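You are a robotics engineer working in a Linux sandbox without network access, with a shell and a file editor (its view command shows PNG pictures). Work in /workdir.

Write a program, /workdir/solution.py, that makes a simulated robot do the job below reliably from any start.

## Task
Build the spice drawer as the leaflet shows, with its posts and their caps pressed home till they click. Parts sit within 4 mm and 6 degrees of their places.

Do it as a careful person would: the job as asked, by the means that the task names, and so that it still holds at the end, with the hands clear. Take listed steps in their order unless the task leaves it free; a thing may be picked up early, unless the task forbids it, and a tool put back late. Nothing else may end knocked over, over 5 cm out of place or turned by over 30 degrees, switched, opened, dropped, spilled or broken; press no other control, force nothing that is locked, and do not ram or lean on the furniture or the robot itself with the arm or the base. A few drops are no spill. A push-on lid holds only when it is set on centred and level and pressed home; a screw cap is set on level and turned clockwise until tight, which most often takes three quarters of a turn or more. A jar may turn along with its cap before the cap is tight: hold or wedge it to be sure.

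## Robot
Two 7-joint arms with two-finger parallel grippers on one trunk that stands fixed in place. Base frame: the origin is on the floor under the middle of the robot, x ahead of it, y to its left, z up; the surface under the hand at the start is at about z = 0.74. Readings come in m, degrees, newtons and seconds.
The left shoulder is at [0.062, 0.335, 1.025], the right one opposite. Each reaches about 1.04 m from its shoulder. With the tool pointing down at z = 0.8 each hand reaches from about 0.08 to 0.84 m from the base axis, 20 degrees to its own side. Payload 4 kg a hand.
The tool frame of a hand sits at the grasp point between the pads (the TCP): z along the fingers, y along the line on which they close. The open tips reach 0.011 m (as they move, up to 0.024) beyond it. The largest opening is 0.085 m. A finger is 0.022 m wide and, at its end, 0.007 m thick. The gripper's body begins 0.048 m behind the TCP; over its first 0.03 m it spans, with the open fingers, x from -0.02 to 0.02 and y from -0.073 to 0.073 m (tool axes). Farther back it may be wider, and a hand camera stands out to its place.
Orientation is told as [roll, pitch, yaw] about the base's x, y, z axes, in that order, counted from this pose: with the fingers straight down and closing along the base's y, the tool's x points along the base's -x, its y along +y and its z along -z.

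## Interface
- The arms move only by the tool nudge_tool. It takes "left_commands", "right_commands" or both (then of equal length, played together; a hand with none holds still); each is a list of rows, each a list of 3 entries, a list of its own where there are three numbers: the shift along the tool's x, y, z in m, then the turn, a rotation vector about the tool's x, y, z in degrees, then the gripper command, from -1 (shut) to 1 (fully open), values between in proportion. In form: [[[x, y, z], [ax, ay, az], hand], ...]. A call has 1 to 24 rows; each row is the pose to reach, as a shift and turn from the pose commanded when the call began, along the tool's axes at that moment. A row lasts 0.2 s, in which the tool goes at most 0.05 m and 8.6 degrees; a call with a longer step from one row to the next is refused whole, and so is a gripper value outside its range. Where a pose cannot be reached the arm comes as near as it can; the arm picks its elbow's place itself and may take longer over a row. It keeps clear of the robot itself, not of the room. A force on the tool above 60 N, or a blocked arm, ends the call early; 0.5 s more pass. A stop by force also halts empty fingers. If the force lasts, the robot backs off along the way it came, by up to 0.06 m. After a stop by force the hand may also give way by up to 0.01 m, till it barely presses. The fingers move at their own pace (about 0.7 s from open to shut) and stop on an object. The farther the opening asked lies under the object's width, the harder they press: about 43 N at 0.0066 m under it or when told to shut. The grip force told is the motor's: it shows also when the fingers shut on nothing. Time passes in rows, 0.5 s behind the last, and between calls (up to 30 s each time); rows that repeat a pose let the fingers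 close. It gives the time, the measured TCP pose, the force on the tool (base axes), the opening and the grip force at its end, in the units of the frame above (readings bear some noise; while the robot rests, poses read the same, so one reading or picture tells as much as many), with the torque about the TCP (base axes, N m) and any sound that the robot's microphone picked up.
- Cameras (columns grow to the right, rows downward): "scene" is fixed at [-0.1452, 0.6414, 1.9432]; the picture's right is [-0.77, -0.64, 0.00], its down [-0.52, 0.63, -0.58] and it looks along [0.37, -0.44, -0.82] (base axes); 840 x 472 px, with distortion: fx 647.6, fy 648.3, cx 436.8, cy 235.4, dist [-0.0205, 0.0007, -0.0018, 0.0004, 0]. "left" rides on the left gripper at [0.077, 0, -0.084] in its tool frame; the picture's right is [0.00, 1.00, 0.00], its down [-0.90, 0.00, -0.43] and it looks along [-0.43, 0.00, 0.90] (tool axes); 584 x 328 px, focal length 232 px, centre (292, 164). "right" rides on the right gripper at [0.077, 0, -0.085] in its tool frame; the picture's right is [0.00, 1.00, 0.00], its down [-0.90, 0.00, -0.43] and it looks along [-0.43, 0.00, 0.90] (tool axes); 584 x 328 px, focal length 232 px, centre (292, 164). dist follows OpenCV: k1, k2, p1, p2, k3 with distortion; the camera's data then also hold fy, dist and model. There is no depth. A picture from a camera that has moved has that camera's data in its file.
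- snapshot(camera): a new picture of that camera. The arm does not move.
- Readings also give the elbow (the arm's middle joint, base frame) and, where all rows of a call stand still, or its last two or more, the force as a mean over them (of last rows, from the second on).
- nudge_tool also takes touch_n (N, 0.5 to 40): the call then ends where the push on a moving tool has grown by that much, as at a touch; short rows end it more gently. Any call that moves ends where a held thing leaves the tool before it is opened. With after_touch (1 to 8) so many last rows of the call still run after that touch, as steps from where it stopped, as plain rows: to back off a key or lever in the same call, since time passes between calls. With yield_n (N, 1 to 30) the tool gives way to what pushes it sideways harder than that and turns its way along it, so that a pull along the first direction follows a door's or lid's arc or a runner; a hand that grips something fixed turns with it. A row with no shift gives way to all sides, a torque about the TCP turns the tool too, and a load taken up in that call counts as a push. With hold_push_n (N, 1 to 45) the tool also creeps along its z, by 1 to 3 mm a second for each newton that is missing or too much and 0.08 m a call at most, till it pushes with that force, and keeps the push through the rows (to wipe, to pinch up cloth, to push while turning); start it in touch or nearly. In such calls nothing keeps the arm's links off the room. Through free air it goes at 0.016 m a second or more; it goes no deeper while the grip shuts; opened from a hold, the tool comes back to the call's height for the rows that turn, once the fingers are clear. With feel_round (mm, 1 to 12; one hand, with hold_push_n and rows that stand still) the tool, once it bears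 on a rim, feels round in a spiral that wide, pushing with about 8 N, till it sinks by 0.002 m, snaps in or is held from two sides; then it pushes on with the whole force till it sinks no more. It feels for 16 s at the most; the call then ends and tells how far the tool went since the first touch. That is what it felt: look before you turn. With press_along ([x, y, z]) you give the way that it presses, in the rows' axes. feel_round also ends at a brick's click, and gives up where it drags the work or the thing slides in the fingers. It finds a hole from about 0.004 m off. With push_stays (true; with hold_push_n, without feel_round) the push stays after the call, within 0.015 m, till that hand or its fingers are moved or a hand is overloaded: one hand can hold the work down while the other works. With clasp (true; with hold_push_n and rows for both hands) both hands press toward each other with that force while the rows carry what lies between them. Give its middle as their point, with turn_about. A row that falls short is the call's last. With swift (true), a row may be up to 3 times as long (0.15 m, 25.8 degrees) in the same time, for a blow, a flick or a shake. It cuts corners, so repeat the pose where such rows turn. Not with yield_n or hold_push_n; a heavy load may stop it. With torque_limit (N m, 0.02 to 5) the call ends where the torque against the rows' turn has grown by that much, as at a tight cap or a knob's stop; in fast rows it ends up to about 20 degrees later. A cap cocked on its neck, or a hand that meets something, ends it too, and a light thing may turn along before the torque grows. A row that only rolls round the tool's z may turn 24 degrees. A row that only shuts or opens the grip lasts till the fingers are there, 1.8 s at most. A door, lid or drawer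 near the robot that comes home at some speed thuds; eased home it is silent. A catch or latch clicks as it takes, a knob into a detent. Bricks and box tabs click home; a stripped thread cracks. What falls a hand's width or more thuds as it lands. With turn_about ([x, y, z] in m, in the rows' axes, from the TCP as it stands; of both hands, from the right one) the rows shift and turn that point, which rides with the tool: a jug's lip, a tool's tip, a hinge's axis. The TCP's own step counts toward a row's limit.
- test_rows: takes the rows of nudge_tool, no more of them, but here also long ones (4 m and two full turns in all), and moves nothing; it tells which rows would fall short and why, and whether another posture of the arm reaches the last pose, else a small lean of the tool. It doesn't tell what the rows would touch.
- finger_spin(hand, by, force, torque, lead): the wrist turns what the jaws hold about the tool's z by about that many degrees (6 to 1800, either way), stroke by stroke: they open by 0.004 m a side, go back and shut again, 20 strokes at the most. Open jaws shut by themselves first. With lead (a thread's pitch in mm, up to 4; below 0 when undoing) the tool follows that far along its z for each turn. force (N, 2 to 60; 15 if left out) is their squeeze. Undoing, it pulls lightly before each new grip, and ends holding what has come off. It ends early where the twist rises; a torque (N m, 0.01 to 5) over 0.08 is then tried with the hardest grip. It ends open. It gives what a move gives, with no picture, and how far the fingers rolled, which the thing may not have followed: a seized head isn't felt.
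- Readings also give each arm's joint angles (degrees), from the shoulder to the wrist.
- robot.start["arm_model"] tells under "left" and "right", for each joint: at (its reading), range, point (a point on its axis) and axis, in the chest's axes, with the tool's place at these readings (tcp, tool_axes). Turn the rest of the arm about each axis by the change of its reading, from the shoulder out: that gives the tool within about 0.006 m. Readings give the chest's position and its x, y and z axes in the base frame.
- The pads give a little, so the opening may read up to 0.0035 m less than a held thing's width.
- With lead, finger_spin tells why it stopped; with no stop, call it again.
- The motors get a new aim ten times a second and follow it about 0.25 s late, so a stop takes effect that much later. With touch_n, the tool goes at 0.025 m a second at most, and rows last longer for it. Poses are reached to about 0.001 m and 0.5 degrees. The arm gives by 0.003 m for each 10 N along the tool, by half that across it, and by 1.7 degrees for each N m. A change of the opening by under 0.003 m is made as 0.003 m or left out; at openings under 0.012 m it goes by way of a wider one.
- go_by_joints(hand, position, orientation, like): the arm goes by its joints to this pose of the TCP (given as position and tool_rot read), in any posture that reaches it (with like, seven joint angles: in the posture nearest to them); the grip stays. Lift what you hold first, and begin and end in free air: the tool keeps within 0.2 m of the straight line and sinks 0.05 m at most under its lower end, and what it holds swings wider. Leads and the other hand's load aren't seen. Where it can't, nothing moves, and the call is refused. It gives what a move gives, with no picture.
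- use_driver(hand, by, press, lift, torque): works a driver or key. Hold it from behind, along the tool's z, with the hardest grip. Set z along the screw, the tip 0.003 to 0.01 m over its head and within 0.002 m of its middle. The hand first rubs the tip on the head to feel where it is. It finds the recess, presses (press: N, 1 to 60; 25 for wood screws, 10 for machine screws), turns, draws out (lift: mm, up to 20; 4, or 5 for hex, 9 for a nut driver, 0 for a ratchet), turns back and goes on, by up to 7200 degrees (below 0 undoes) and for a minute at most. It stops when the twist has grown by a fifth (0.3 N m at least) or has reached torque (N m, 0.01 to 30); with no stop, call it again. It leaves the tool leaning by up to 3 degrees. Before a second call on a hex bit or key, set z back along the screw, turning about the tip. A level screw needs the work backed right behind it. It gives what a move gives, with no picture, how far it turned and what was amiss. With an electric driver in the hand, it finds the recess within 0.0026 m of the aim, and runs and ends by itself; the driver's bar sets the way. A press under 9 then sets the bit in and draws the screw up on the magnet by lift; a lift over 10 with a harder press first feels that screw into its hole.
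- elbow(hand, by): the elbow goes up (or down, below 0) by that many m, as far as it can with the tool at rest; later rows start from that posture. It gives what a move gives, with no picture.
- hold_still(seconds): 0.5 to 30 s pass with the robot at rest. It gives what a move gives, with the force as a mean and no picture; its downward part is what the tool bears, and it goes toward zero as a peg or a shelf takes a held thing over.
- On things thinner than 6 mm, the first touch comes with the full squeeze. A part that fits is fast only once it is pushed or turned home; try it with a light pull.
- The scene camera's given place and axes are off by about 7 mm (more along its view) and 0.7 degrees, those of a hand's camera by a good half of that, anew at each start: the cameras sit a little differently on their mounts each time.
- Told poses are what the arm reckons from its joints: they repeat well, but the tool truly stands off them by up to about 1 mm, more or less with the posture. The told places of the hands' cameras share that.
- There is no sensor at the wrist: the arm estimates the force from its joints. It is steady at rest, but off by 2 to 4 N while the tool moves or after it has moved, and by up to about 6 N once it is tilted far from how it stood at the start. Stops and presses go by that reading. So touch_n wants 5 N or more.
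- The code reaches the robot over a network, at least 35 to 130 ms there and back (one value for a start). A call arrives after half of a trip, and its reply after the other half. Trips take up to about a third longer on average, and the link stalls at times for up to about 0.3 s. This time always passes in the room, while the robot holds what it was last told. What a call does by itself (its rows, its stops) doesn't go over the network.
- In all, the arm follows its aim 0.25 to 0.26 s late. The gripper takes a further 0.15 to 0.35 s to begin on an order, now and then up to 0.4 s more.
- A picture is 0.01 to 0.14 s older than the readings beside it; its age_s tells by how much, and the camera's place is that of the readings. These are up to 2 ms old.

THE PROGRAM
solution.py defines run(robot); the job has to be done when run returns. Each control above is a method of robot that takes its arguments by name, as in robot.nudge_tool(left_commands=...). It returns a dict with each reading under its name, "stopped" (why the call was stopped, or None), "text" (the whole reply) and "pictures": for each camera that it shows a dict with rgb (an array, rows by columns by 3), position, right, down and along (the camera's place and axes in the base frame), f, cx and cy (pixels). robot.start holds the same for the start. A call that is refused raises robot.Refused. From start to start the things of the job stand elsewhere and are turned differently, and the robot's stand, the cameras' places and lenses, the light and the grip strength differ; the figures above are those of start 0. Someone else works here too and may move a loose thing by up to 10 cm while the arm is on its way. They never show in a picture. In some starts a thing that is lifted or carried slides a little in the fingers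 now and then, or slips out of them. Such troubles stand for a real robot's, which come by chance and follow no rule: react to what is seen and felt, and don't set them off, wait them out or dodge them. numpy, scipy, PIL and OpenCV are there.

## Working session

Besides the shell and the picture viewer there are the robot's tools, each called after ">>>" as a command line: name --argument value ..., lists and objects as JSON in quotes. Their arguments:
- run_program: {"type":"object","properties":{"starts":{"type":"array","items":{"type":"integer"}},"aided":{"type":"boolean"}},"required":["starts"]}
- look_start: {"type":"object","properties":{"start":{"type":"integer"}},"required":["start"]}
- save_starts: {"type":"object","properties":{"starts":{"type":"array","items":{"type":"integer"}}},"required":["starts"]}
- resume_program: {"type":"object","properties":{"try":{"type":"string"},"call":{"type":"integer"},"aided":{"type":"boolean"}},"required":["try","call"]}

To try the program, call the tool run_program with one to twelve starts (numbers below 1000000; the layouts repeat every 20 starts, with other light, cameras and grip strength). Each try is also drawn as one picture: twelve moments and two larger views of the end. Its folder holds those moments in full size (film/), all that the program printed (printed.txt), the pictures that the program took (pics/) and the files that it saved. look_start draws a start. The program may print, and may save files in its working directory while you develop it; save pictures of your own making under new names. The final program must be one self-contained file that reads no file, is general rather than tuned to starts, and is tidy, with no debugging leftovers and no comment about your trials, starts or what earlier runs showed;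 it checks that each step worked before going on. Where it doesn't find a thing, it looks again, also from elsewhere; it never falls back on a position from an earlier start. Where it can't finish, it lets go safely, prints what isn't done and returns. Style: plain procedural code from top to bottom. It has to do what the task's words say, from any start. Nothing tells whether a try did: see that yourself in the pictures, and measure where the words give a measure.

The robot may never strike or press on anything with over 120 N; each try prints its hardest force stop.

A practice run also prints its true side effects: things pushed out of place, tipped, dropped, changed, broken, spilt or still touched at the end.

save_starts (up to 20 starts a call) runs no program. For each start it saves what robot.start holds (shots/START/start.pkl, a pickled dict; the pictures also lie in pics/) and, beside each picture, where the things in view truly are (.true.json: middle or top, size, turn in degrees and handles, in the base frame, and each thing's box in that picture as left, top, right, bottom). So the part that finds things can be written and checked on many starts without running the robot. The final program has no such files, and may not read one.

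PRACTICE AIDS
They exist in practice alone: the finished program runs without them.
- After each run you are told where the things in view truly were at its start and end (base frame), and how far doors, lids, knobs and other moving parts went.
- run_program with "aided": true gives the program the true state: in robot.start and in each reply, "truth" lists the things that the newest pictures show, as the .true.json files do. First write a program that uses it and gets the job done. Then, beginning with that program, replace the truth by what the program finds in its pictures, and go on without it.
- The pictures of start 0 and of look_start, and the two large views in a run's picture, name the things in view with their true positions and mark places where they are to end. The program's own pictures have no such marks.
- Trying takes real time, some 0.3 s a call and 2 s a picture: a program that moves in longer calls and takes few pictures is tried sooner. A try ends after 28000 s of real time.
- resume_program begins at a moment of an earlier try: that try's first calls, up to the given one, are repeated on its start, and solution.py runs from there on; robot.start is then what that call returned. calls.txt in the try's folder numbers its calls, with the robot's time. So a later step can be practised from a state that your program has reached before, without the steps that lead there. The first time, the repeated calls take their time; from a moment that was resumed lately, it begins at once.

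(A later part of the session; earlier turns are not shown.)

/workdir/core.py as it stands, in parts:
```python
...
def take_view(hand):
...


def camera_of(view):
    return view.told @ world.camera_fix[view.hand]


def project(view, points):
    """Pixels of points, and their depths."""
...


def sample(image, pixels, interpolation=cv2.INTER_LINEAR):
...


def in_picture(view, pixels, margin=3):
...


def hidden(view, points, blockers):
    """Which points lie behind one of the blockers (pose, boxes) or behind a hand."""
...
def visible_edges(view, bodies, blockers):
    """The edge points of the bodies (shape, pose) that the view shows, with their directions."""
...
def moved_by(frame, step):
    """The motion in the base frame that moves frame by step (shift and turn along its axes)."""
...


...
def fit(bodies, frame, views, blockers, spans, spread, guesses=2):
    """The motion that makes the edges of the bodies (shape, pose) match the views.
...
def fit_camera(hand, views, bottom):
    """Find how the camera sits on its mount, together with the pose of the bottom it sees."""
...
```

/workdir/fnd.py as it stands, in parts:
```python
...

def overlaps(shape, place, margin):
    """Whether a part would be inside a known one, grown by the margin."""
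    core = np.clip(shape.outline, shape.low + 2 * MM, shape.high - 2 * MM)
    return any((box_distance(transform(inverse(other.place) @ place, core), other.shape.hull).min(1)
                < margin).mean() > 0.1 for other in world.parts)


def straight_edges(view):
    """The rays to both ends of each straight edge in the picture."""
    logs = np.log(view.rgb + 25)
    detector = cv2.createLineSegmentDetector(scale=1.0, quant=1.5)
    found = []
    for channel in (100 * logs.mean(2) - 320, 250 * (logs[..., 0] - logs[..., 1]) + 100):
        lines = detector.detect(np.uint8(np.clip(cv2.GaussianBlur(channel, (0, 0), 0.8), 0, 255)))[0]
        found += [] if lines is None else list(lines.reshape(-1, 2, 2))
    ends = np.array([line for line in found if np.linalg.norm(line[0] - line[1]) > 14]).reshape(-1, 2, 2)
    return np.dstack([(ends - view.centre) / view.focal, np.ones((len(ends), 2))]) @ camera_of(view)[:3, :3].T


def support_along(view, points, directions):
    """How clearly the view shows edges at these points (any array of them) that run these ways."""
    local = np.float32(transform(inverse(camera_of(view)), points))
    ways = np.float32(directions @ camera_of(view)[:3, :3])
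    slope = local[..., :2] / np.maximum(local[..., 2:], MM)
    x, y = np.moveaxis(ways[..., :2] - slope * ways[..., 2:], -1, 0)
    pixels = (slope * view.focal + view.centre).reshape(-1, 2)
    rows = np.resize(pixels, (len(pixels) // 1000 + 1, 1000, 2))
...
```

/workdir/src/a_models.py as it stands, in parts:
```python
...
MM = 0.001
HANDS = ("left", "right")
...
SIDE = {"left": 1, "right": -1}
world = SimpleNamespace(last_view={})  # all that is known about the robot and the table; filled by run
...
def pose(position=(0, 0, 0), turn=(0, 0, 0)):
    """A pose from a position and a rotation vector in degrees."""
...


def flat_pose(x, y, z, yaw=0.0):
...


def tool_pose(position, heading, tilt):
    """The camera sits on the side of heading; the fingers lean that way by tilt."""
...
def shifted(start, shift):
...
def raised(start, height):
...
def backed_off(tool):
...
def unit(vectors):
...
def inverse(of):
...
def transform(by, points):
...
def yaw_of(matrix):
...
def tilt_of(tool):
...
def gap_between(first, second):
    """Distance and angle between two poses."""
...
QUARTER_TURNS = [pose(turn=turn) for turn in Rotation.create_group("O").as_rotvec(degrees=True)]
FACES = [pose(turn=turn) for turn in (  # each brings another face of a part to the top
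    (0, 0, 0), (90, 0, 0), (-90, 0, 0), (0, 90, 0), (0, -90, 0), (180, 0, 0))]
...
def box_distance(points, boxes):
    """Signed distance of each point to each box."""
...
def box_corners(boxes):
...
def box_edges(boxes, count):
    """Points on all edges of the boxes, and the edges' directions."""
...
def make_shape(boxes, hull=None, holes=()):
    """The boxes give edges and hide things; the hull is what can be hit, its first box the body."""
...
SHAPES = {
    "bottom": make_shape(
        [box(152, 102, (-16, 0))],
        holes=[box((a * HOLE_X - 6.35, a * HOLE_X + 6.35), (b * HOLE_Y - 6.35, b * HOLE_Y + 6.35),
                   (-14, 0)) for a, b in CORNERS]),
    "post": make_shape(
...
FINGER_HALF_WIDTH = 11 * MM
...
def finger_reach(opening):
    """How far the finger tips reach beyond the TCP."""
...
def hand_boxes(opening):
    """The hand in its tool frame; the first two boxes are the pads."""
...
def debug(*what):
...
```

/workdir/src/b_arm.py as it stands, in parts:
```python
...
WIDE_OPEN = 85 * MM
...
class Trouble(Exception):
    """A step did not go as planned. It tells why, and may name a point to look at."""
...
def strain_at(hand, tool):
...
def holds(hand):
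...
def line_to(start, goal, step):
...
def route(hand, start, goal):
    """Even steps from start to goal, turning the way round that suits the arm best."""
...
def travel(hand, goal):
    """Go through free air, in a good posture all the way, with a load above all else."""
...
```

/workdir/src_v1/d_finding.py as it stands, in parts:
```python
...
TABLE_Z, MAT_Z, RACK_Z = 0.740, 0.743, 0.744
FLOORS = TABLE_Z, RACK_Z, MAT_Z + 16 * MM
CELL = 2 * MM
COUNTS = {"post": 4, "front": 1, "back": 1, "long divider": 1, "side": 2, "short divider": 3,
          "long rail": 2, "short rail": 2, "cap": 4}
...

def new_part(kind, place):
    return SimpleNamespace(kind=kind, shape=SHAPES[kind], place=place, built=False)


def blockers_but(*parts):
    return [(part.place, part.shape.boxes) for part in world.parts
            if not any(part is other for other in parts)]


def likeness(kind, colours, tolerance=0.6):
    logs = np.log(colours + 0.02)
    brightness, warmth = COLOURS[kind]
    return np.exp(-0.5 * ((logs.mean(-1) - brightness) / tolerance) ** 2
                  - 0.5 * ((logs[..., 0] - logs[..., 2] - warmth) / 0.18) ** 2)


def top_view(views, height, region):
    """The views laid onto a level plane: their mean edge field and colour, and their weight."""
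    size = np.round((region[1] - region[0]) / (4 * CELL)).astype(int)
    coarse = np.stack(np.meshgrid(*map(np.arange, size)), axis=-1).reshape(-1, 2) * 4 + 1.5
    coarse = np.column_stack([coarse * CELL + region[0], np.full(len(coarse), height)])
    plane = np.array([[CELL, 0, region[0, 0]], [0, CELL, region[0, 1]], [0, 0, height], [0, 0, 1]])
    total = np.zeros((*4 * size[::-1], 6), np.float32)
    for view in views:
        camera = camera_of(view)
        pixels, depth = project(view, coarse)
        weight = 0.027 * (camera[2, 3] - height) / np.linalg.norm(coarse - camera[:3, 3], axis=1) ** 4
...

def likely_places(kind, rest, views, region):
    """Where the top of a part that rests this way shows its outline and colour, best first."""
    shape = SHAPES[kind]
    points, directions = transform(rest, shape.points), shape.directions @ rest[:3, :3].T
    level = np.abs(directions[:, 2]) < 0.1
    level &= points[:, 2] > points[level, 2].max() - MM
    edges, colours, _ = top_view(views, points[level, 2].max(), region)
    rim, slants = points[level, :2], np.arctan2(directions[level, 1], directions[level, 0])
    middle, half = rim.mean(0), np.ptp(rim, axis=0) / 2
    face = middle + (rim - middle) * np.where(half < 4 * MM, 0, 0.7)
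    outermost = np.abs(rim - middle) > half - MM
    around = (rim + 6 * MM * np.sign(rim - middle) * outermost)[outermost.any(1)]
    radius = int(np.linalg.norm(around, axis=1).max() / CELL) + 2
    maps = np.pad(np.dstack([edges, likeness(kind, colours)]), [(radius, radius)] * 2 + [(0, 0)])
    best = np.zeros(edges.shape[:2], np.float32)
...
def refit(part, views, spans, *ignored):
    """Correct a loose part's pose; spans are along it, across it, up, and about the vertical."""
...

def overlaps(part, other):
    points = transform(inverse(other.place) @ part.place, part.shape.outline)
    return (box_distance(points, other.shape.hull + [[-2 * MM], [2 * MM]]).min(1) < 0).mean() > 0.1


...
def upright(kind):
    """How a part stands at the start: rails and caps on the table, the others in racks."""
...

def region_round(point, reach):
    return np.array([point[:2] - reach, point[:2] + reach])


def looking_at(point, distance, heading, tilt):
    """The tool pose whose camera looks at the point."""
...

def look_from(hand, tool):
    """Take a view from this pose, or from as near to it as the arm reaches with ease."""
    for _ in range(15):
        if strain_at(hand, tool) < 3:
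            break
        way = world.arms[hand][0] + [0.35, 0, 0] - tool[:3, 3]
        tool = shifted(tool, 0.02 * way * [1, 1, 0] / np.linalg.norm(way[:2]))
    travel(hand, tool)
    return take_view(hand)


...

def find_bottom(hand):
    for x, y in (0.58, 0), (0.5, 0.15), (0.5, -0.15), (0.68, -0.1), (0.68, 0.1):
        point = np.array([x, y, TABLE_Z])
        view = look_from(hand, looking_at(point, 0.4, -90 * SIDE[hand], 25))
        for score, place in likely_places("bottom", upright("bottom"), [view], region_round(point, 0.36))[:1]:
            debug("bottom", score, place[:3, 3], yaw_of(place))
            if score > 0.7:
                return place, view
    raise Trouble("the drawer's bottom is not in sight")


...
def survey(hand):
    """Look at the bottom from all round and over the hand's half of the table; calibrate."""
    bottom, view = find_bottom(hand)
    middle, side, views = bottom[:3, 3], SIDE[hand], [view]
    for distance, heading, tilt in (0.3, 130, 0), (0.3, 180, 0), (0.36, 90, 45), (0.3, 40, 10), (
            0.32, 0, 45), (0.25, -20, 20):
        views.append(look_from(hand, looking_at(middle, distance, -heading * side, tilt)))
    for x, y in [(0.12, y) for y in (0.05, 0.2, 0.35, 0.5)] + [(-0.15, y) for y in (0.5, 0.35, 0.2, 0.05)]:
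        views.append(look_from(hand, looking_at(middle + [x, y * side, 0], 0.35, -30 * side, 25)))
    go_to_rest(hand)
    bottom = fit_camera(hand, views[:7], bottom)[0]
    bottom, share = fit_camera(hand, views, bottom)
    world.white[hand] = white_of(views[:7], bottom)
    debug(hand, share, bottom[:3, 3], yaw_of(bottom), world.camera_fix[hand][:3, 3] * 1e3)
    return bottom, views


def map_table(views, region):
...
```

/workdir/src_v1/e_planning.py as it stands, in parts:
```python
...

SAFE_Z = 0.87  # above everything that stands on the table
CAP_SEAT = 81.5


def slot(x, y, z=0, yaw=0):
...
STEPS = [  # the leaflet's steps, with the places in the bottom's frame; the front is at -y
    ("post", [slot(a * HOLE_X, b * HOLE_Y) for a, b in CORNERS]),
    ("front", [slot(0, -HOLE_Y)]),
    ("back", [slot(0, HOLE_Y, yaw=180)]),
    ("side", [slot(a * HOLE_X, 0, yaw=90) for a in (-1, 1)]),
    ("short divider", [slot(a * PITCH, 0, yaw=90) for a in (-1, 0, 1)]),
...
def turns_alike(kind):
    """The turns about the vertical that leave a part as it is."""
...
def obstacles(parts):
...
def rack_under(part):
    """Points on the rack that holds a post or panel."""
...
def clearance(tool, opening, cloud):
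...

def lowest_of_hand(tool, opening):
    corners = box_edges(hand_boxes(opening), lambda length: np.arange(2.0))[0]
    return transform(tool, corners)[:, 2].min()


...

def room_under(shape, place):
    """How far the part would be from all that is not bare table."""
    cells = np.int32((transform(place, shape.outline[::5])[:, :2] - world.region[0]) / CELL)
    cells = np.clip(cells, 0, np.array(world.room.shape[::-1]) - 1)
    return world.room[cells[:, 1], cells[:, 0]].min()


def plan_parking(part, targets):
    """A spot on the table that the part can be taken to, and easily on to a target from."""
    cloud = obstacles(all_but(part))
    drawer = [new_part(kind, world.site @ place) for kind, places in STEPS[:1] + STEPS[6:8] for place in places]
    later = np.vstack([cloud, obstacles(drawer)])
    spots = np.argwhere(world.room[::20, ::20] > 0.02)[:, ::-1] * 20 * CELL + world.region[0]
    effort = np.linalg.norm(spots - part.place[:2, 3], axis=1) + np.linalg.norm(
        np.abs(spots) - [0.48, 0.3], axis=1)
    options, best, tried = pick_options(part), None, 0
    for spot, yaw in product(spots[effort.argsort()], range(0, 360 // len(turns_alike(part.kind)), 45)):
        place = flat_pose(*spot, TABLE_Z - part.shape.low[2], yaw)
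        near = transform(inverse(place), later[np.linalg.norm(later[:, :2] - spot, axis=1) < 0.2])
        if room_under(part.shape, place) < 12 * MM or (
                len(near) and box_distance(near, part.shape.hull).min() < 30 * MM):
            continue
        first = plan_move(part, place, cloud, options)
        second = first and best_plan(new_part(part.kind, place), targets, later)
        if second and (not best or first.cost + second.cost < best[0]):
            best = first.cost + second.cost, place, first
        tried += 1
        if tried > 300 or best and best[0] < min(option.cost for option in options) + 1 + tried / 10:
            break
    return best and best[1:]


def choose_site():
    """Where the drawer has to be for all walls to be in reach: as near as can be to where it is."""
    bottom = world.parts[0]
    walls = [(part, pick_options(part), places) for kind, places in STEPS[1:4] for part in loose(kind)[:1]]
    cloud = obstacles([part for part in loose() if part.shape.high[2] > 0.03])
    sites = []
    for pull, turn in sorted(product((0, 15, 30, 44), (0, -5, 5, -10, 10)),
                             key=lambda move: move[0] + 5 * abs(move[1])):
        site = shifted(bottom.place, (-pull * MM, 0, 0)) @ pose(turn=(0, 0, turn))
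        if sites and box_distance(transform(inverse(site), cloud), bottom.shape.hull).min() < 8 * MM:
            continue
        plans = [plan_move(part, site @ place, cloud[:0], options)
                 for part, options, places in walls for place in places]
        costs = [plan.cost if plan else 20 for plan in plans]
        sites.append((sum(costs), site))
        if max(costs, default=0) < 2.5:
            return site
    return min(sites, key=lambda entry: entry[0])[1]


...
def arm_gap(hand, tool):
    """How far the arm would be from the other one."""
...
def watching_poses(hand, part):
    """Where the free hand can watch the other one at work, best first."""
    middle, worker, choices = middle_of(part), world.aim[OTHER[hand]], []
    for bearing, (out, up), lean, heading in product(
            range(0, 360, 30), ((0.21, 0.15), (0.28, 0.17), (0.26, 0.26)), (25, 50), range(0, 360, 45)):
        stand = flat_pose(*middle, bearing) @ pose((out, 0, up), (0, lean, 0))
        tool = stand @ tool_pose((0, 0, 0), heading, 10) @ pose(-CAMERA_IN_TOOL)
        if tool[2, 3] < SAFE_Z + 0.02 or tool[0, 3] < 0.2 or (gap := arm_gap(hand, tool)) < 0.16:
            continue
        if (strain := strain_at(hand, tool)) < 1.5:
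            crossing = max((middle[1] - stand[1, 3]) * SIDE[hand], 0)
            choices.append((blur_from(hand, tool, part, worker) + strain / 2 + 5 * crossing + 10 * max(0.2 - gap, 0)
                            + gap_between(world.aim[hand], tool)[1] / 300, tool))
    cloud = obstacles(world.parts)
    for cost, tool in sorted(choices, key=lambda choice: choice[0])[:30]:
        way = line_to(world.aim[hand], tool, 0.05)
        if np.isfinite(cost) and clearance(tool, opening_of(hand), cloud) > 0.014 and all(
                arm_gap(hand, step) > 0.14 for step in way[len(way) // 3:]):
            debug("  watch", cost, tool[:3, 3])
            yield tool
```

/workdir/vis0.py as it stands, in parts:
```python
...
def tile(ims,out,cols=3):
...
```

```bash
cd /workdir; python3 - <<'EOF'
def sub(f,a,b,n=1):
    s=open(f).read(); assert s.count(a)>=1,(f,a); open(f,'w').write(s.replace(a,b,n))
def between(f,a,b,new):
    s=open(f).read(); i=s.index(a); j=s.index(b,i) if b else len(s); open(f,'w').write(s[:i]+new+s[j:])
D='src/d_finding.py'
between(D,'def new_part','def likeness','''def new_part(kind, place):
    return SimpleNamespace(kind=kind, shape=SHAPES[kind], place=place, built=False, checked=False)


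def all_but(*parts):
    return [part for part in world.parts if not any(part is other for other in parts)]


def loose(kind=None):
    return [part for part in world.parts if not part.built and kind in (None, part.kind)]


def built(*kinds):
    return [part for part in world.parts if part.built and (not kinds or part.kind in kinds)]


def lose(part):
    world.parts = all_but(part)
    world.lost.append(part)


def blockers_but(*parts):
    return [(part.place, part.shape.boxes) for part in all_but(*parts)]


''')
sub(D,'FLOORS = TABLE_Z, RACK_Z, MAT_Z + 16 * MM\n','')
between(D,'def likely_places','    edges, colours, _','''def likely_places(kind, views, region):
    """Where the top of an upright part shows its outline and colour, best first."""
    shape = SHAPES[kind]
    rest = pose((0, 0, (MAT_Z if kind == "bottom" else floors_of(kind)[-1]) - shape.low[2]))
    points, directions = transform(rest, shape.points), shape.directions
    level = np.abs(directions[:, 2]) < 0.1
    level &= points[:, 2] > points[level, 2].max() - MM
''')
sub(D,'def likely_places','''def floors_of(kind):
    """Rails and caps are laid out on the table, the other parts mostly in racks."""
    return [TABLE_Z] if kind in ("long rail", "short rail", "cap") else [TABLE_Z, RACK_Z]


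def likely_places''')
between(D,'def overlaps','def region_round','''def overlaps(shape, place, margin):
    """Whether a part would be inside a known one, grown by the margin."""
    core = np.clip(shape.outline, shape.low + 2 * MM, shape.high - 2 * MM)
    return any((box_distance(transform(inverse(other.place) @ place, core), other.shape.hull).min(1)
                < margin).mean() > 0.1 for other in world.parts)


def find_upright(kind, views, region):
    """Add the parts of a kind that stand as they are laid out to the known ones."""
    shape = SHAPES[kind]
    for score, place in likely_places(kind, views, region):
        if len(loose(kind)) == COUNTS[kind] or overlaps(shape, place, 4 * MM):
            continue
        fits = [refit(new_part(kind, place @ pose(turn=(0, 0, turn))), views, np.array([6, 2, 3, 2]) * MM)
                for turn in ((0, 180) if kind in ("front", "back") else (0,))]
        best = max(fits, key=lambda result: result.share)
        debug(kind, score, best.share, best.count, best.place[:3, 3], yaw_of(best.place))
        if best.share > 0.45:
            low = best.place[2, 3] + shape.low[2]
            floor = min(floors_of(kind), key=lambda height: abs(height - low))
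            world.parts.append(new_part(kind, raised(best.place, floor - low)))
            if floor == RACK_Z:
                world.fixed.append(rack_under(world.parts[-1]))


''')
between(D,'def look_from','def find_bottom','''def within_reach(hand, tool):
    """This pose, or one as near to it as the arm reaches with ease."""
    for _ in range(15):
        if strain_at(hand, tool) < 3:
            break
        tool = shifted(tool, 0.02 * unit((world.arms[hand][0] + [0.35, 0, 0] - tool[:3, 3]) * [1, 1, 0]))
    return tool


def look_from(hand, tool):
    travel(hand, within_reach(hand, tool))
    return take_view(hand)


def look_round(hand, point):
    """Views of a point on the table, from above and from all sides."""
    cloud, views = obstacles(world.parts), []
    for lean in [(0, 0, 0)] + [(20 * np.cos(way), 20 * np.sin(way), 0) for way in np.arange(6) * np.pi / 3]:
        choices = []
        for heading in range(0, 360, 30):
            wanted = pose((*point[:2], TABLE_Z), lean) @ looking_at(np.zeros(3), 0.32, heading, 25)
            tool = within_reach(hand, raised(wanted, world.ceiling - SAFE_Z))
            choices.append((strain_at(hand, tool) + 25 * gap_between(wanted, tool)[0]
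                            + gap_between(world.aim[hand], tool)[1] / 60, tool))
        for cost, tool in sorted(choices, key=lambda choice: choice[0]):
            if np.isfinite(cost) and clearance(tool, WIDE_OPEN, cloud) > 0.014 and arm_gap(hand, tool) > 0.16:
                views.append(look_from(hand, tool))
                break
    return views


def resting_pose(hand):
    return tool_pose((0.48 if holds(hand) else 0.33, 0.5 * SIDE[hand], 1.08), -110 * SIDE[hand], 0)


def go_to_rest(hand):
    if gap_between(world.aim[hand], resting_pose(hand))[0] > 2 * MM:
        travel(hand, resting_pose(hand))


''')
sub(D,'likely_places("bottom", upright("bottom"), [view]','likely_places("bottom", [view]')
sub(D,'''    bottom = fit_camera(hand, views[:7], bottom)[0]
''','''    world.camera_fix[hand] = np.eye(4)
    bottom = fit_camera(hand, views[:7], bottom)[0]
''')
sub(D,'''world.camera_fix[hand][:3, 3] * 1e3)
''','''world.camera_fix[hand][:3, 3] * 1e3)
    if share < 0.62:
        raise Trouble("the pictures of the drawer's bottom do not agree")
''')
EOF
cat > src/d_stray.py <<'EOF'


# ---------------------------------------------------------------- finding what has fallen or been moved


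def straight_edges(view):
    """The rays to both ends of each straight edge in the picture."""
    logs = np.log(view.rgb + 25)
    detector = cv2.createLineSegmentDetector(scale=1.0, quant=1.5)
    found = []
    for channel in (100 * logs.mean(2) - 320, 250 * (logs[..., 0] - logs[..., 1]) + 100):
        lines = detector.detect(np.uint8(np.clip(cv2.GaussianBlur(channel, (0, 0), 0.8), 0, 255)))[0]
        found += [] if lines is None else list(lines.reshape(-1, 2, 2))
    ends = np.array([line for line in found if np.linalg.norm(line[0] - line[1]) > 14]).reshape(-1, 2, 2)
    return np.dstack([(ends - view.centre) / view.focal, np.ones((len(ends), 2))]) @ camera_of(view)[:3, :3].T


def support_along(view, points, directions, blur=0):
    """How clearly the view shows edges at these points (any array of them) that run these ways."""
    local = np.float32(transform(inverse(camera_of(view)), points))
    ways = np.float32(directions @ camera_of(view)[:3, :3])
    slope = local[..., :2] / np.maximum(local[..., 2:], MM)
    x, y = np.moveaxis(ways[..., :2] - slope * ways[..., 2:], -1, 0)
    pixels = (slope * view.focal + view.centre).reshape(-1, 2)
    rows = np.resize(pixels, (len(pixels) // 1000 + 1, 1000, 2))
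    field = sample(cv2.GaussianBlur(view.edges, (0, 0), blur) if blur else view.edges, rows)
    field = field.reshape(-1, 2)[:len(pixels)].reshape(slope.shape)
    return (field[..., 0] * (y * y - x * x) - field[..., 1] * 2 * x * y) / (x * x + y * y + 0.01)


def lines_in_space(views):
    """The ends of the straight edges that several views agree on and that no known part explains."""
    seen = [(camera_of(view)[:3, 3], straight_edges(view)) for view in views]
    lines, scores = [], []
    for eye, rays in seen:
        eyes = np.vstack([np.tile(other, (len(each), 1)) for other, each in seen if each is not rays]) - eye
        others = np.vstack([each for _, each in seen if each is not rays])
        planes = unit(np.cross(others[:, 0], others[:, 1]))
        offsets = (planes * eyes).sum(1)
        for pair in rays:
            ends = (offsets[:, None] / (planes @ pair.T + 1e-12))[..., None] * pair
            middles = ends.mean(1) - eyes
            between = (np.cross(others[:, 0], middles) * np.cross(middles, others[:, 1])).sum(1) > 0
            over_table = (np.abs(eye[2] + ends[..., 2] - TABLE_Z - 0.098) < 0.102).all(1)
            ends = eye + ends[between & over_table & (np.abs(offsets) > 0.025)]
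            if len(ends):
                points = np.linspace(ends[:, 0], ends[:, 1], 10, axis=1)[:, 1:-1]
                ways = unit(ends[:, 1:] - ends[:, :1])
                score = np.mean([support_along(view, points, ways) for view in views], axis=(0, 2))
                lines.append(ends[score.argmax()])
                scores.append(score.max())
    lines, scores, kept = np.reshape(lines, (-1, 2, 3)), np.array(scores), []
    for place, boxes in blockers_but():
        points = transform(inverse(place), np.linspace(lines[:, 0], lines[:, 1], 5).reshape(-1, 3))
        scores[(box_distance(points, boxes).min(1) < 2.5 * MM).reshape(5, -1).mean(0) > 0.7] = 0
    while scores.max(initial=0) > 0.25:
        start, end = lines[scores.argmax()]
        kept.append((start, end))
        in_line = np.linalg.norm(np.cross(lines - start, unit(end - start)), axis=2).max(1) < 2 * MM
        near = np.linalg.norm(lines.mean(1) - (start + end) / 2, axis=1) < np.linalg.norm(end - start)
        scores[in_line & near] = 0
    return kept


def outline_scores(half, places, views):
    """For each pose of a box about its middle, how well the edges that face the views match them."""
    points, directions = box_edges([np.array([-half, half])], lambda length: np.arange(0.1, 1, 0.2))
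    faces = np.sign(points) * (1 - directions)
    turns, middles = places[:, :3, :3].transpose(0, 2, 1), places[:, None, :3, 3]
    total, count = 0, 0
    for view in views:
        eyes = np.einsum("nij,nkj->nki", turns, camera_of(view)[:3, 3] - middles)
        facing = (faces * eyes > half).any(2) * np.sqrt(directions @ half)
        total += (facing * support_along(view, points @ turns + middles, directions @ turns)).sum(1)
        count += facing.sum(1)
    return total / count


def box_on(start, end, half, views):
    """The best pose of a box, long along its x, that has this line as an edge; with its score."""
    frame = pose((start + end) / 2, Rotation.align_vectors([unit(end - start)], [[1, 0, 0]])[0].as_rotvec(degrees=True))
    count = int(6.3 * np.linalg.norm(half[1:]) / (1.5 * MM)) + 12
    rolls = np.tile(np.eye(4), (count, 1, 1))
    rolls[:, :3, :3] = Rotation.from_rotvec(np.arange(count)[:, None] * [2 * np.pi / count, 0, 0]).as_matrix()
    places = np.concatenate([frame @ rolls @ pose(half * [0, 1, side]) for side in (-1, 1)])
    sunk = places[:, 2, 3] - np.abs(places[:, 2, 1:3]) @ half[1:] < TABLE_Z - 4 * MM
    places = places[(outline_scores(half, places, views) - sunk).argsort()[-2:]]
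    play = abs(half[0] - np.linalg.norm(end - start) / 2) + 6 * MM
    slides = np.array([pose((shift, 0, 0)) for shift in np.arange(-play, play, 1.5 * MM)])
    places = (places[:, None] @ slides).reshape(-1, 4, 4)
    scores = outline_scores(half, places, views)
    return scores.max(), places[scores.argmax()]


def settle(shape, place, frame, views, slide):
    """Correct a pose in all ways, searching so far along the frame's x."""
    result = fit([(shape, place)], frame, views, blockers_but(), [slide, 0, 0, 0, 0, 0], [3 * MM] * 3 + [5] * 3, 1)
    result.place, result.frame = result.motion @ place, result.motion @ frame
    return result


def colour_match(kind, half, place, views):
    """How much the faces that a box shows to the views have the colour of this kind of part."""
    spots = np.array([spot for spot in product((-1, -0.6, 0, 0.6, 1), repeat=3) if (np.abs(spot) == 1).sum() == 1])
    points, blockers = transform(place, spots * half), [*blockers_but(), (place, np.array([[-half, half]]))]
    total, count = 0, 1e-9
    for view in views:
        pixels = project(view, points)[0]
        areas = (np.abs(spots) == 1) @ (1 / half) * (in_picture(view, pixels) & ~hidden(view, points, blockers))
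        total += areas @ likeness(kind, sample(view.rgb, pixels[None])[0] / world.white[view.hand], 0.8)
        count += areas.sum()
    return total / count


def plausibility(part, place):
    """A part falls the shortest way, and more often the right way up."""
    shifts = transform(place, part.shape.corners) - transform(part.place, part.shape.corners)
    shifts[:, 2] -= shifts[:, 2].mean()
    return 10 * place[2, 2] - 0.2 * np.linalg.norm(shifts, axis=1).mean() / MM


def find_anywhere(part, lines, views, point):
    """The pose of a lost part near the point, from the lines that could be its long edges; or None."""
    body = part.shape.hull[0]
    half = np.sort(body[1] - body[0])[::-1] / 2
    plain = make_shape([np.array([-half, half])])
    guesses = [box_on(start, end, half, views) for start, end in lines
               if 0.4 < np.linalg.norm(end - start) / half[0] < 2.4]
    places = []
    for _, place in sorted(guesses, key=lambda guess: -guess[0]):
        if len(places) < 12 and not overlaps(plain, place, 0) and all(
                gap_between(place, other)[0] > 2 * MM for other in places):
            places.append(place)
    boxes = [settle(plain, place, place, views, 0) for place in places]
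    flips = [turn @ pose(-body.mean(0)) for turn in QUARTER_TURNS
             if np.allclose(np.abs(turn[:3, :3] @ (body[1] - body[0])), 2 * half)]
    best, least = None, 0.17
    for each in sorted(boxes, key=lambda result: -result.merit)[:4]:
        result = max((settle(part.shape, each.place @ flip, each.place, views, 10 * MM) for flip in flips),
                     key=lambda result: result.merit + plausibility(part, result.place))
        quality = (result.share * outline_scores(half, result.frame[None], views)[0]
                   * colour_match(part.kind, half, result.frame, views) ** 0.25
                   * np.exp(-(np.linalg.norm(result.frame[:2, 3] - point[:2]) / 0.25) ** 2))
        debug("  candidate", part.kind, quality, result.share, result.frame[:3, 3], result.place[2, :3])
        if quality > least and not overlaps(plain, result.frame, 0):
            best, least = result.place, quality
    return best


def drawer_guess(views):
    """The motion on the table after which the drawer's edges best match the views."""
    bottom, parts = world.parts[0].place, built()
    seen = []
    for view in views[::2]:
        points, directions = visible_edges(view, [(part.shape, part.place) for part in parts], [])
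        step = len(points) // 250 + 1
        seen.append((view, points[::step], directions[::step]))
    shifts = np.array(list(product(*[np.arange(-0.125, 0.126, 0.005)] * 2, [0])))
    guesses = []
    for yaw in range(-30, 31, 2):
        turn = moved_by(bottom, np.array([0, 0, 0, 0, 0, yaw]))
        total = sum(support_along(view, transform(turn, points) + shifts[:, None], directions @ turn[:3, :3].T, 1.5).sum(1)
                    for view, points, directions in seen)
        guesses.append((total.max(), shifted(turn, shifts[total.argmax()])))
    return max(guesses, key=lambda guess: guess[0])[1]
EOF
python3 - <<'EOF'
def sub(f,a,b,n=1):
    s=open(f).read(); assert s.count(a)>=1,(f,a); open(f,'w').write(s.replace(a,b,n))
def between(f,a,b,new):
    s=open(f).read(); i=s.index(a); j=s.index(b,i) if b else len(s); open(f,'w').write(s[:i]+new+s[j:])
E='/workdir/src/e_planning.py'
sub(E,'SAFE_Z = 0.87  # above everything that stands on the table\n','SAFE_Z = 0.87  # above the finished drawer\nCLICKING = ("post", "cap")\n')
between(E,'def lowest_of_hand','def room_under','''def floor_gap(tool, opening):
    """How far the hand is from the table and from the drawer's bottom."""
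    corners, bottom = transform(tool, box_corners(hand_boxes(opening))), world.parts[0]
    return min(corners[:, 2].min() - TABLE_Z,
               box_distance(transform(inverse(bottom.place), corners), bottom.shape.hull).min())


def aloft(tool, grasp):
    """The tool raised until it and the part in its grasp are above everything else."""
    corners = np.vstack([transform(inverse(grasp.tool), grasp.shape.corners), box_corners(hand_boxes(grasp.width))])
    return raised(tool, world.ceiling - transform(tool, corners)[:, 2].min())


def fingers_fit(tool, width, shape):
    """Whether nothing but the pads meets the part itself."""
    distances = box_distance(transform(inverse(tool), shape.outline), hand_boxes(width + MM))
    return distances[:, :2].min() > 0 and distances[:, 2:].min() > 0.4 * MM


def depths_for(kind, height):
    """How far below a part's top the finger tips may go, in mm, best first."""
    if height > 40:
        return {"post": [36, 20, 8], "front": [21]}.get(kind, [32, 24, 17])
    return [min(height - 2, 24)] if height > 8 else [height + 5, height - 1]


@cache
def grasps_on(kind, face):
    """Ways to take a part that has this face up: the tool in the part's frame, the width, and a cost."""
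    shape, rest = SHAPES[kind], FACES[face]
    corners = transform(rest, shape.hull[0])
    middle, size = corners.mean(0), np.abs(corners[1] - corners[0]).round(5)
    depths, grasps = depths_for(kind, size[2] / MM), []
    for heading, offset, depth, tilt in product(
            range(0, 360, 90), (0, 32.5, -32.5, 55, -55, 97, -97), depths, range(-45, 56, 10)):
        length, width = size[1::-1] if heading % 180 else size[:2]
        if width > 0.07 or abs(offset) * MM > 0.4 * length:
            continue
        corner = FINGER_HALF_WIDTH * abs(np.sin(np.radians(tilt)))
        down = depth * MM - corner
        tips = (offset * MM + np.tan(np.radians(tilt)) * down / 2, 0, size[2] / 2 - down)
        tool = inverse(rest) @ flat_pose(*middle, heading) @ tool_pose(tips, 0, tilt) @ pose((0, 0, -finger_reach(width)))
        cost = ((offset - 5) / 60) ** 2 + (depths[0] - depth) / 20 + 2 * (corner / (depth * MM)) ** 2
        if cost < 8 and fingers_fit(tool, width, shape):
            grasps.append(SimpleNamespace(tool=tool, width=width, cost=cost, shape=shape, face=face))
    return grasps


def pose_cost(hand, tool, grasp, best_tilt):
    """How awkward it is for the arm to bring the tool down to this pose."""
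    tilt = tilt_of(tool)
    if abs(tilt) > 65 or abs(tool[2, 1]) > 0.82:
        return np.inf
    strain = strain_at(hand, tool)
    if np.isfinite(strain):
        strain = max(strain, strain_at(hand, aloft(tool, grasp)))
    return strain + ((tilt - best_tilt) / 35) ** 2 + max(-tilt, 0) / 10 + 3 * tool[2, 1] ** 2


def way_out(tool):
    """The steepest way up that keeps the pads in their planes."""
    return unit(np.array([0, 0, 1]) - tool[2, 1] * tool[:3, 1])


def room_for(tool, grasp, cloud):
    """The opening with which the hand fits in here, and a cost for a tight fit."""
    way = [tool] + [shifted(tool, step * way_out(tool)) for step in (0.02, 0.04) if abs(tool[2, 1]) > 0.25]
    for margin, least, cost in (8 * MM, 3 * MM, 0), (4 * MM, 3 * MM, 1), (2.5 * MM, 0, 4):
        opening = grasp.width + 2 * margin
        if floor_gap(tool, opening) > 0 and (gap := min(clearance(each, opening, cloud) for each in way)) > least:
            return opening, cost + max(1 - gap / (10 * MM), 0)
    return None, np.inf


def leaning(tool, width, lean):
    """The tool rolled about the finger tips; the fingers right the part as they close."""
    tips = pose((0, 0, finger_reach(width)))
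    return raised(tool @ tips @ pose(turn=(lean, 0, 0)) @ inverse(tips),
                  (width / 2 + 15 * MM) * abs(np.sin(np.radians(lean))))


def changed(plan, **changes):
    return SimpleNamespace(**{**vars(plan), **changes})


def pick_options(part):
    """The grasps that the arms can reach, each with its hand; for a part in hand, just that hold."""
    if world.held and world.held.part is part:
        return [changed(world.held, source=world.aim[world.held.hand], cost=0, taker=None)]
    grasps = [grasp for face, rest in enumerate(FACES) if part.place[2, :3] @ rest[2, :3] > 0.5
              for grasp in grasps_on(part.kind, face)]
    options = []
    for hand, grasp, lean in product(HANDS, grasps, (0, -12, 12) if "rail" in part.kind else (0,)):
        source = leaning(part.place @ grasp.tool, grasp.width, lean)
        cost = grasp.cost + abs(lean) / 3 + pose_cost(hand, source, grasp, 10)
        cost += sum(np.exp(-(np.linalg.norm(source[:3, 3] - spot) / 0.02) ** 2) for spot in world.missed)
        if cost < 12:
            options.append(SimpleNamespace(
                part=part, hand=hand, grasp=grasp, lean=lean, source=source, cost=cost, taker=None))
    return options


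def placings(options, target):
    """The ways in which the holds can set their part on the target, cheapest first."""
    plans = []
    for option in options:
        for turn in turns_alike(option.part.kind):
            tool = target @ turn @ option.grasp.tool
            cost = option.cost + pose_cost(option.hand, tool, option.grasp, 10 if option.part.kind in CLICKING else 15)
            if cost < 14:
                plans.append(changed(option, cost=cost, turn=turn, goal=tool))
    return sorted(plans, key=lambda plan: plan.cost)


def plan_move(options, target, cloud):
    """The cheapest way for one hand to take a part to the target, or None."""
    best = None
    for plan in placings(options, target):
        if best and plan.cost > best.cost:
            break
        plan.opening, at_source = room_for(plan.source, plan.grasp, cloud)
        if plan.opening:
            plan.release, at_target = room_for(plan.goal, plan.grasp, cloud)
            plan.cost += at_source + at_target + gap_between(plan.source, plan.goal)[1] / 360
            if plan.release and (not best or plan.cost < best.cost):
                best = plan
    return best


def with_room(plans, where, cloud):
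    """The cheapest of the plans whose hand fits in at one of their poses, with that opening."""
    result = []
    for plan in sorted(plans, key=lambda plan: plan.cost):
        opening, cost = room_for(getattr(plan, where), plan.grasp, cloud)
        if opening:
            result.append(changed(plan, opening=opening, release=opening, cost=plan.cost + cost))
        if len(result) == 150:
            break
    return result


@cache
def hand_points(opening):
    return box_edges(hand_boxes(opening), lambda length: np.linspace(0, 1, int(length / 0.012) + 2))[0]


def passing_opening(plan):
    return plan.grasp.width + 16 * MM


def hands_apart(first, second):
    """Whether one hand can come and go while the other holds the same part."""
    other = inverse(first.grasp.tool) @ second.grasp.tool
    return all(box_distance(transform(pose((0, 0, back)) @ other, hand_points(passing_opening(second))),
                            hand_boxes(passing_opening(first))).min() > 0.012 for back in (0, 0.025, 0.05))


def plan_meeting(giver, taker):
    """A pose of the part in the air at which both arms reach it with ease, each from its side; or None."""
    angles = list(product(range(0, 360, 20), range(-80, 81, 20), range(0, 360, 20)))
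    turns = Rotation.from_euler("xyz", angles, degrees=True)
    suits = np.minimum(*(turns.apply(plan.grasp.tool[:3, 2]) @ [0.35, -0.65 * SIDE[plan.hand], -0.65]
                         for plan in (giver, taker)))
    middle, choices = (giver.grasp.tool[:3, 3] + taker.grasp.tool[:3, 3]) / 2, []
    for turn, x in product(turns[np.argsort(-suits)[:80]].as_rotvec(degrees=True), (0.45, 0.55)):
        meeting = pose((x, 0, 1), turn) @ pose(-middle)
        tools = [meeting @ plan.grasp.tool for plan in (giver, taker)]
        lift = 0.03 + max(aloft(tool, plan.grasp)[2, 3] - tool[2, 3] for tool, plan in zip(tools, (giver, taker)))
        strain = sum(strain_at(plan.hand, raised(each, lift)) for tool, plan in zip(tools, (giver, taker))
                     for each in (tool, backed_off(tool)))
        choices.append((strain, raised(meeting, lift)))
    for strain, meeting in sorted(choices, key=lambda choice: choice[0])[:20]:
        if strain < 5 and way_to_rest_is_clear(giver, taker, meeting) and way_to_rest_is_clear(taker, giver, meeting):
            return meeting
    return None


def way_to_rest_is_clear(leaver, holder, meeting):
    cloud = np.vstack([transform(meeting, holder.grasp.shape.outline), *world.fixed,
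                       transform(meeting @ holder.grasp.tool, hand_points(holder.grasp.width))])
    start = backed_off(meeting @ leaver.grasp.tool)
    steps = [start, *route(leaver.hand, start, resting_pose(leaver.hand))]
    return all(clearance(tool, passing_opening(leaver), cloud) > 0.014
               for first, second in zip(steps, steps[1:]) for tool in line_to(first, second, 0.04))


def plan_handover(options, target, cloud):
    """The cheapest way for one hand to take a part and for the other to set it on the target, or None."""
    part = options[0].part
    holds_on = [SimpleNamespace(part=part, hand=hand, grasp=grasp, cost=grasp.cost, taker=None)
                for hand, grasp in product(HANDS, grasps_on(part.kind, 0))]
    pairs = []
    for hand in HANDS:
        givers = with_room([option for option in options if option.hand == hand], "source", cloud)
        takers = placings([hold for hold in holds_on if hold.hand != hand], target) if givers else []
        pairs += product(givers, with_room(takers, "goal", cloud))
    tried = 0
    for giver, taker in sorted(pairs, key=lambda pair: pair[0].cost + pair[1].cost)[:4000]:
        if hands_apart(giver, taker) and hands_apart(taker, giver):
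            if (meeting := plan_meeting(giver, taker)) is not None:
                return changed(giver, taker=taker, meeting=meeting, cost=giver.cost + taker.cost + HANDOVER_COST)
            if (tried := tried + 1) > 25:
                break
    return None


def cheapest(plans):
    return min(filter(None, plans), key=lambda plan: plan.cost, default=None)


def plan_delivery(part, target):
    """The best way to get a part to the target, with one hand or from hand to hand; or None."""
    options, cloud = pick_options(part), obstacles(all_but(part))
    direct = plan_move(options, target, cloud)
    if not options or direct and direct.cost < HANDOVER_COST + 2:
        return direct
    return cheapest([direct, plan_handover(options, target, cloud)])


def direct_cost(part, targets, cloud):
    options = pick_options(part)
    plan = cheapest(plan_move(options, target, cloud) for target in targets)
    return plan.cost if plan else np.inf


def is_in_the_way(part):
    """Whether a part lies on the drawer's site, or so near that it will be hard to take in its turn."""
    own = transform(inverse(world.site) @ part.place, part.shape.outline) * [1, 1, 0]
    distance = box_distance(own, SHAPES["bottom"].hull).min()
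    if not 8 * MM < distance < 0.1:
        return distance < 0.1
    order = [kind for kind, _ in STEPS]
    step = order.index(part.kind)
    others = [new_part(kind, world.site @ place) for kind, places in STEPS[:step] for place in places]
    others += [other for other in loose() if order.index(other.kind) >= step and other is not part]
    targets = [world.site @ place for place in STEPS[step][1]]
    return direct_cost(part, targets, obstacles([new_part("bottom", world.site), *others])) > 3.5


''')
sub(E,'CAP_SEAT = 81.5\n','CAP_SEAT = 81.5\nHANDOVER_COST = 5\n')
between(E,'def plan_parking','def choose_site','''def plan_parking(part):
    """A way to take the part to a spot on the table from which it is easily built in; or None."""
    options, cloud = pick_options(part), obstacles(all_but(part))
    if not options:
        return None
    drawer = [new_part(kind, world.site @ place) for kind, places in STEPS[:1] + STEPS[6:8] for place in places]
    later = np.vstack([cloud, obstacles(drawer)])
    targets = [world.site @ place for place in dict(STEPS)[part.kind]]
    rest = FACES[cheapest(options).grasp.face]
    rest = raised(rest, TABLE_Z - transform(rest, part.shape.corners)[:, 2].min())
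    spots = np.argwhere(world.room[::20, ::20] > 0.02)[:, ::-1] * 20 * CELL + world.region[0]
    effort = np.linalg.norm(spots - part.place[:2, 3], axis=1) + np.linalg.norm(np.abs(spots) - [0.48, 0.3], axis=1)
    best, tried = None, 0
    for spot, yaw in product(spots[effort.argsort()], range(0, 360, 45)):
        place = flat_pose(*spot, 0, yaw) @ rest
        near = transform(inverse(place), later[np.linalg.norm(later[:, :2] - spot, axis=1) < 0.2])
        if room_under(part.shape, place) < 12 * MM or box_distance(near, part.shape.hull).min(initial=1) < 30 * MM:
            continue
        if plan := plan_move(options, place, cloud):
            plan.place = place
            plan.cost += min(direct_cost(new_part(part.kind, place), targets, later), 2 * HANDOVER_COST)
            best = cheapest([best, plan])
        tried += 1
        if tried > 300 or best and best.cost < cheapest(options).cost + 1 + tried / 10:
            break
    return best


''')
sub(E,'''    walls = [(part, pick_options(part), places) for''','''    walls = [(pick_options(part), places) for''')
sub(E,'''[plan_move(part, site @ place, cloud[:0], options)
                 for part, options, places in walls for place in places]''','''[plan_move(options, site @ place, cloud[:0]) for options, places in walls for place in places]''')
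sub(E,'tool[2, 3] < SAFE_Z + 0.02','tool[2, 3] < world.ceiling + 0.02')
EOF
```

```text
(no output)
```

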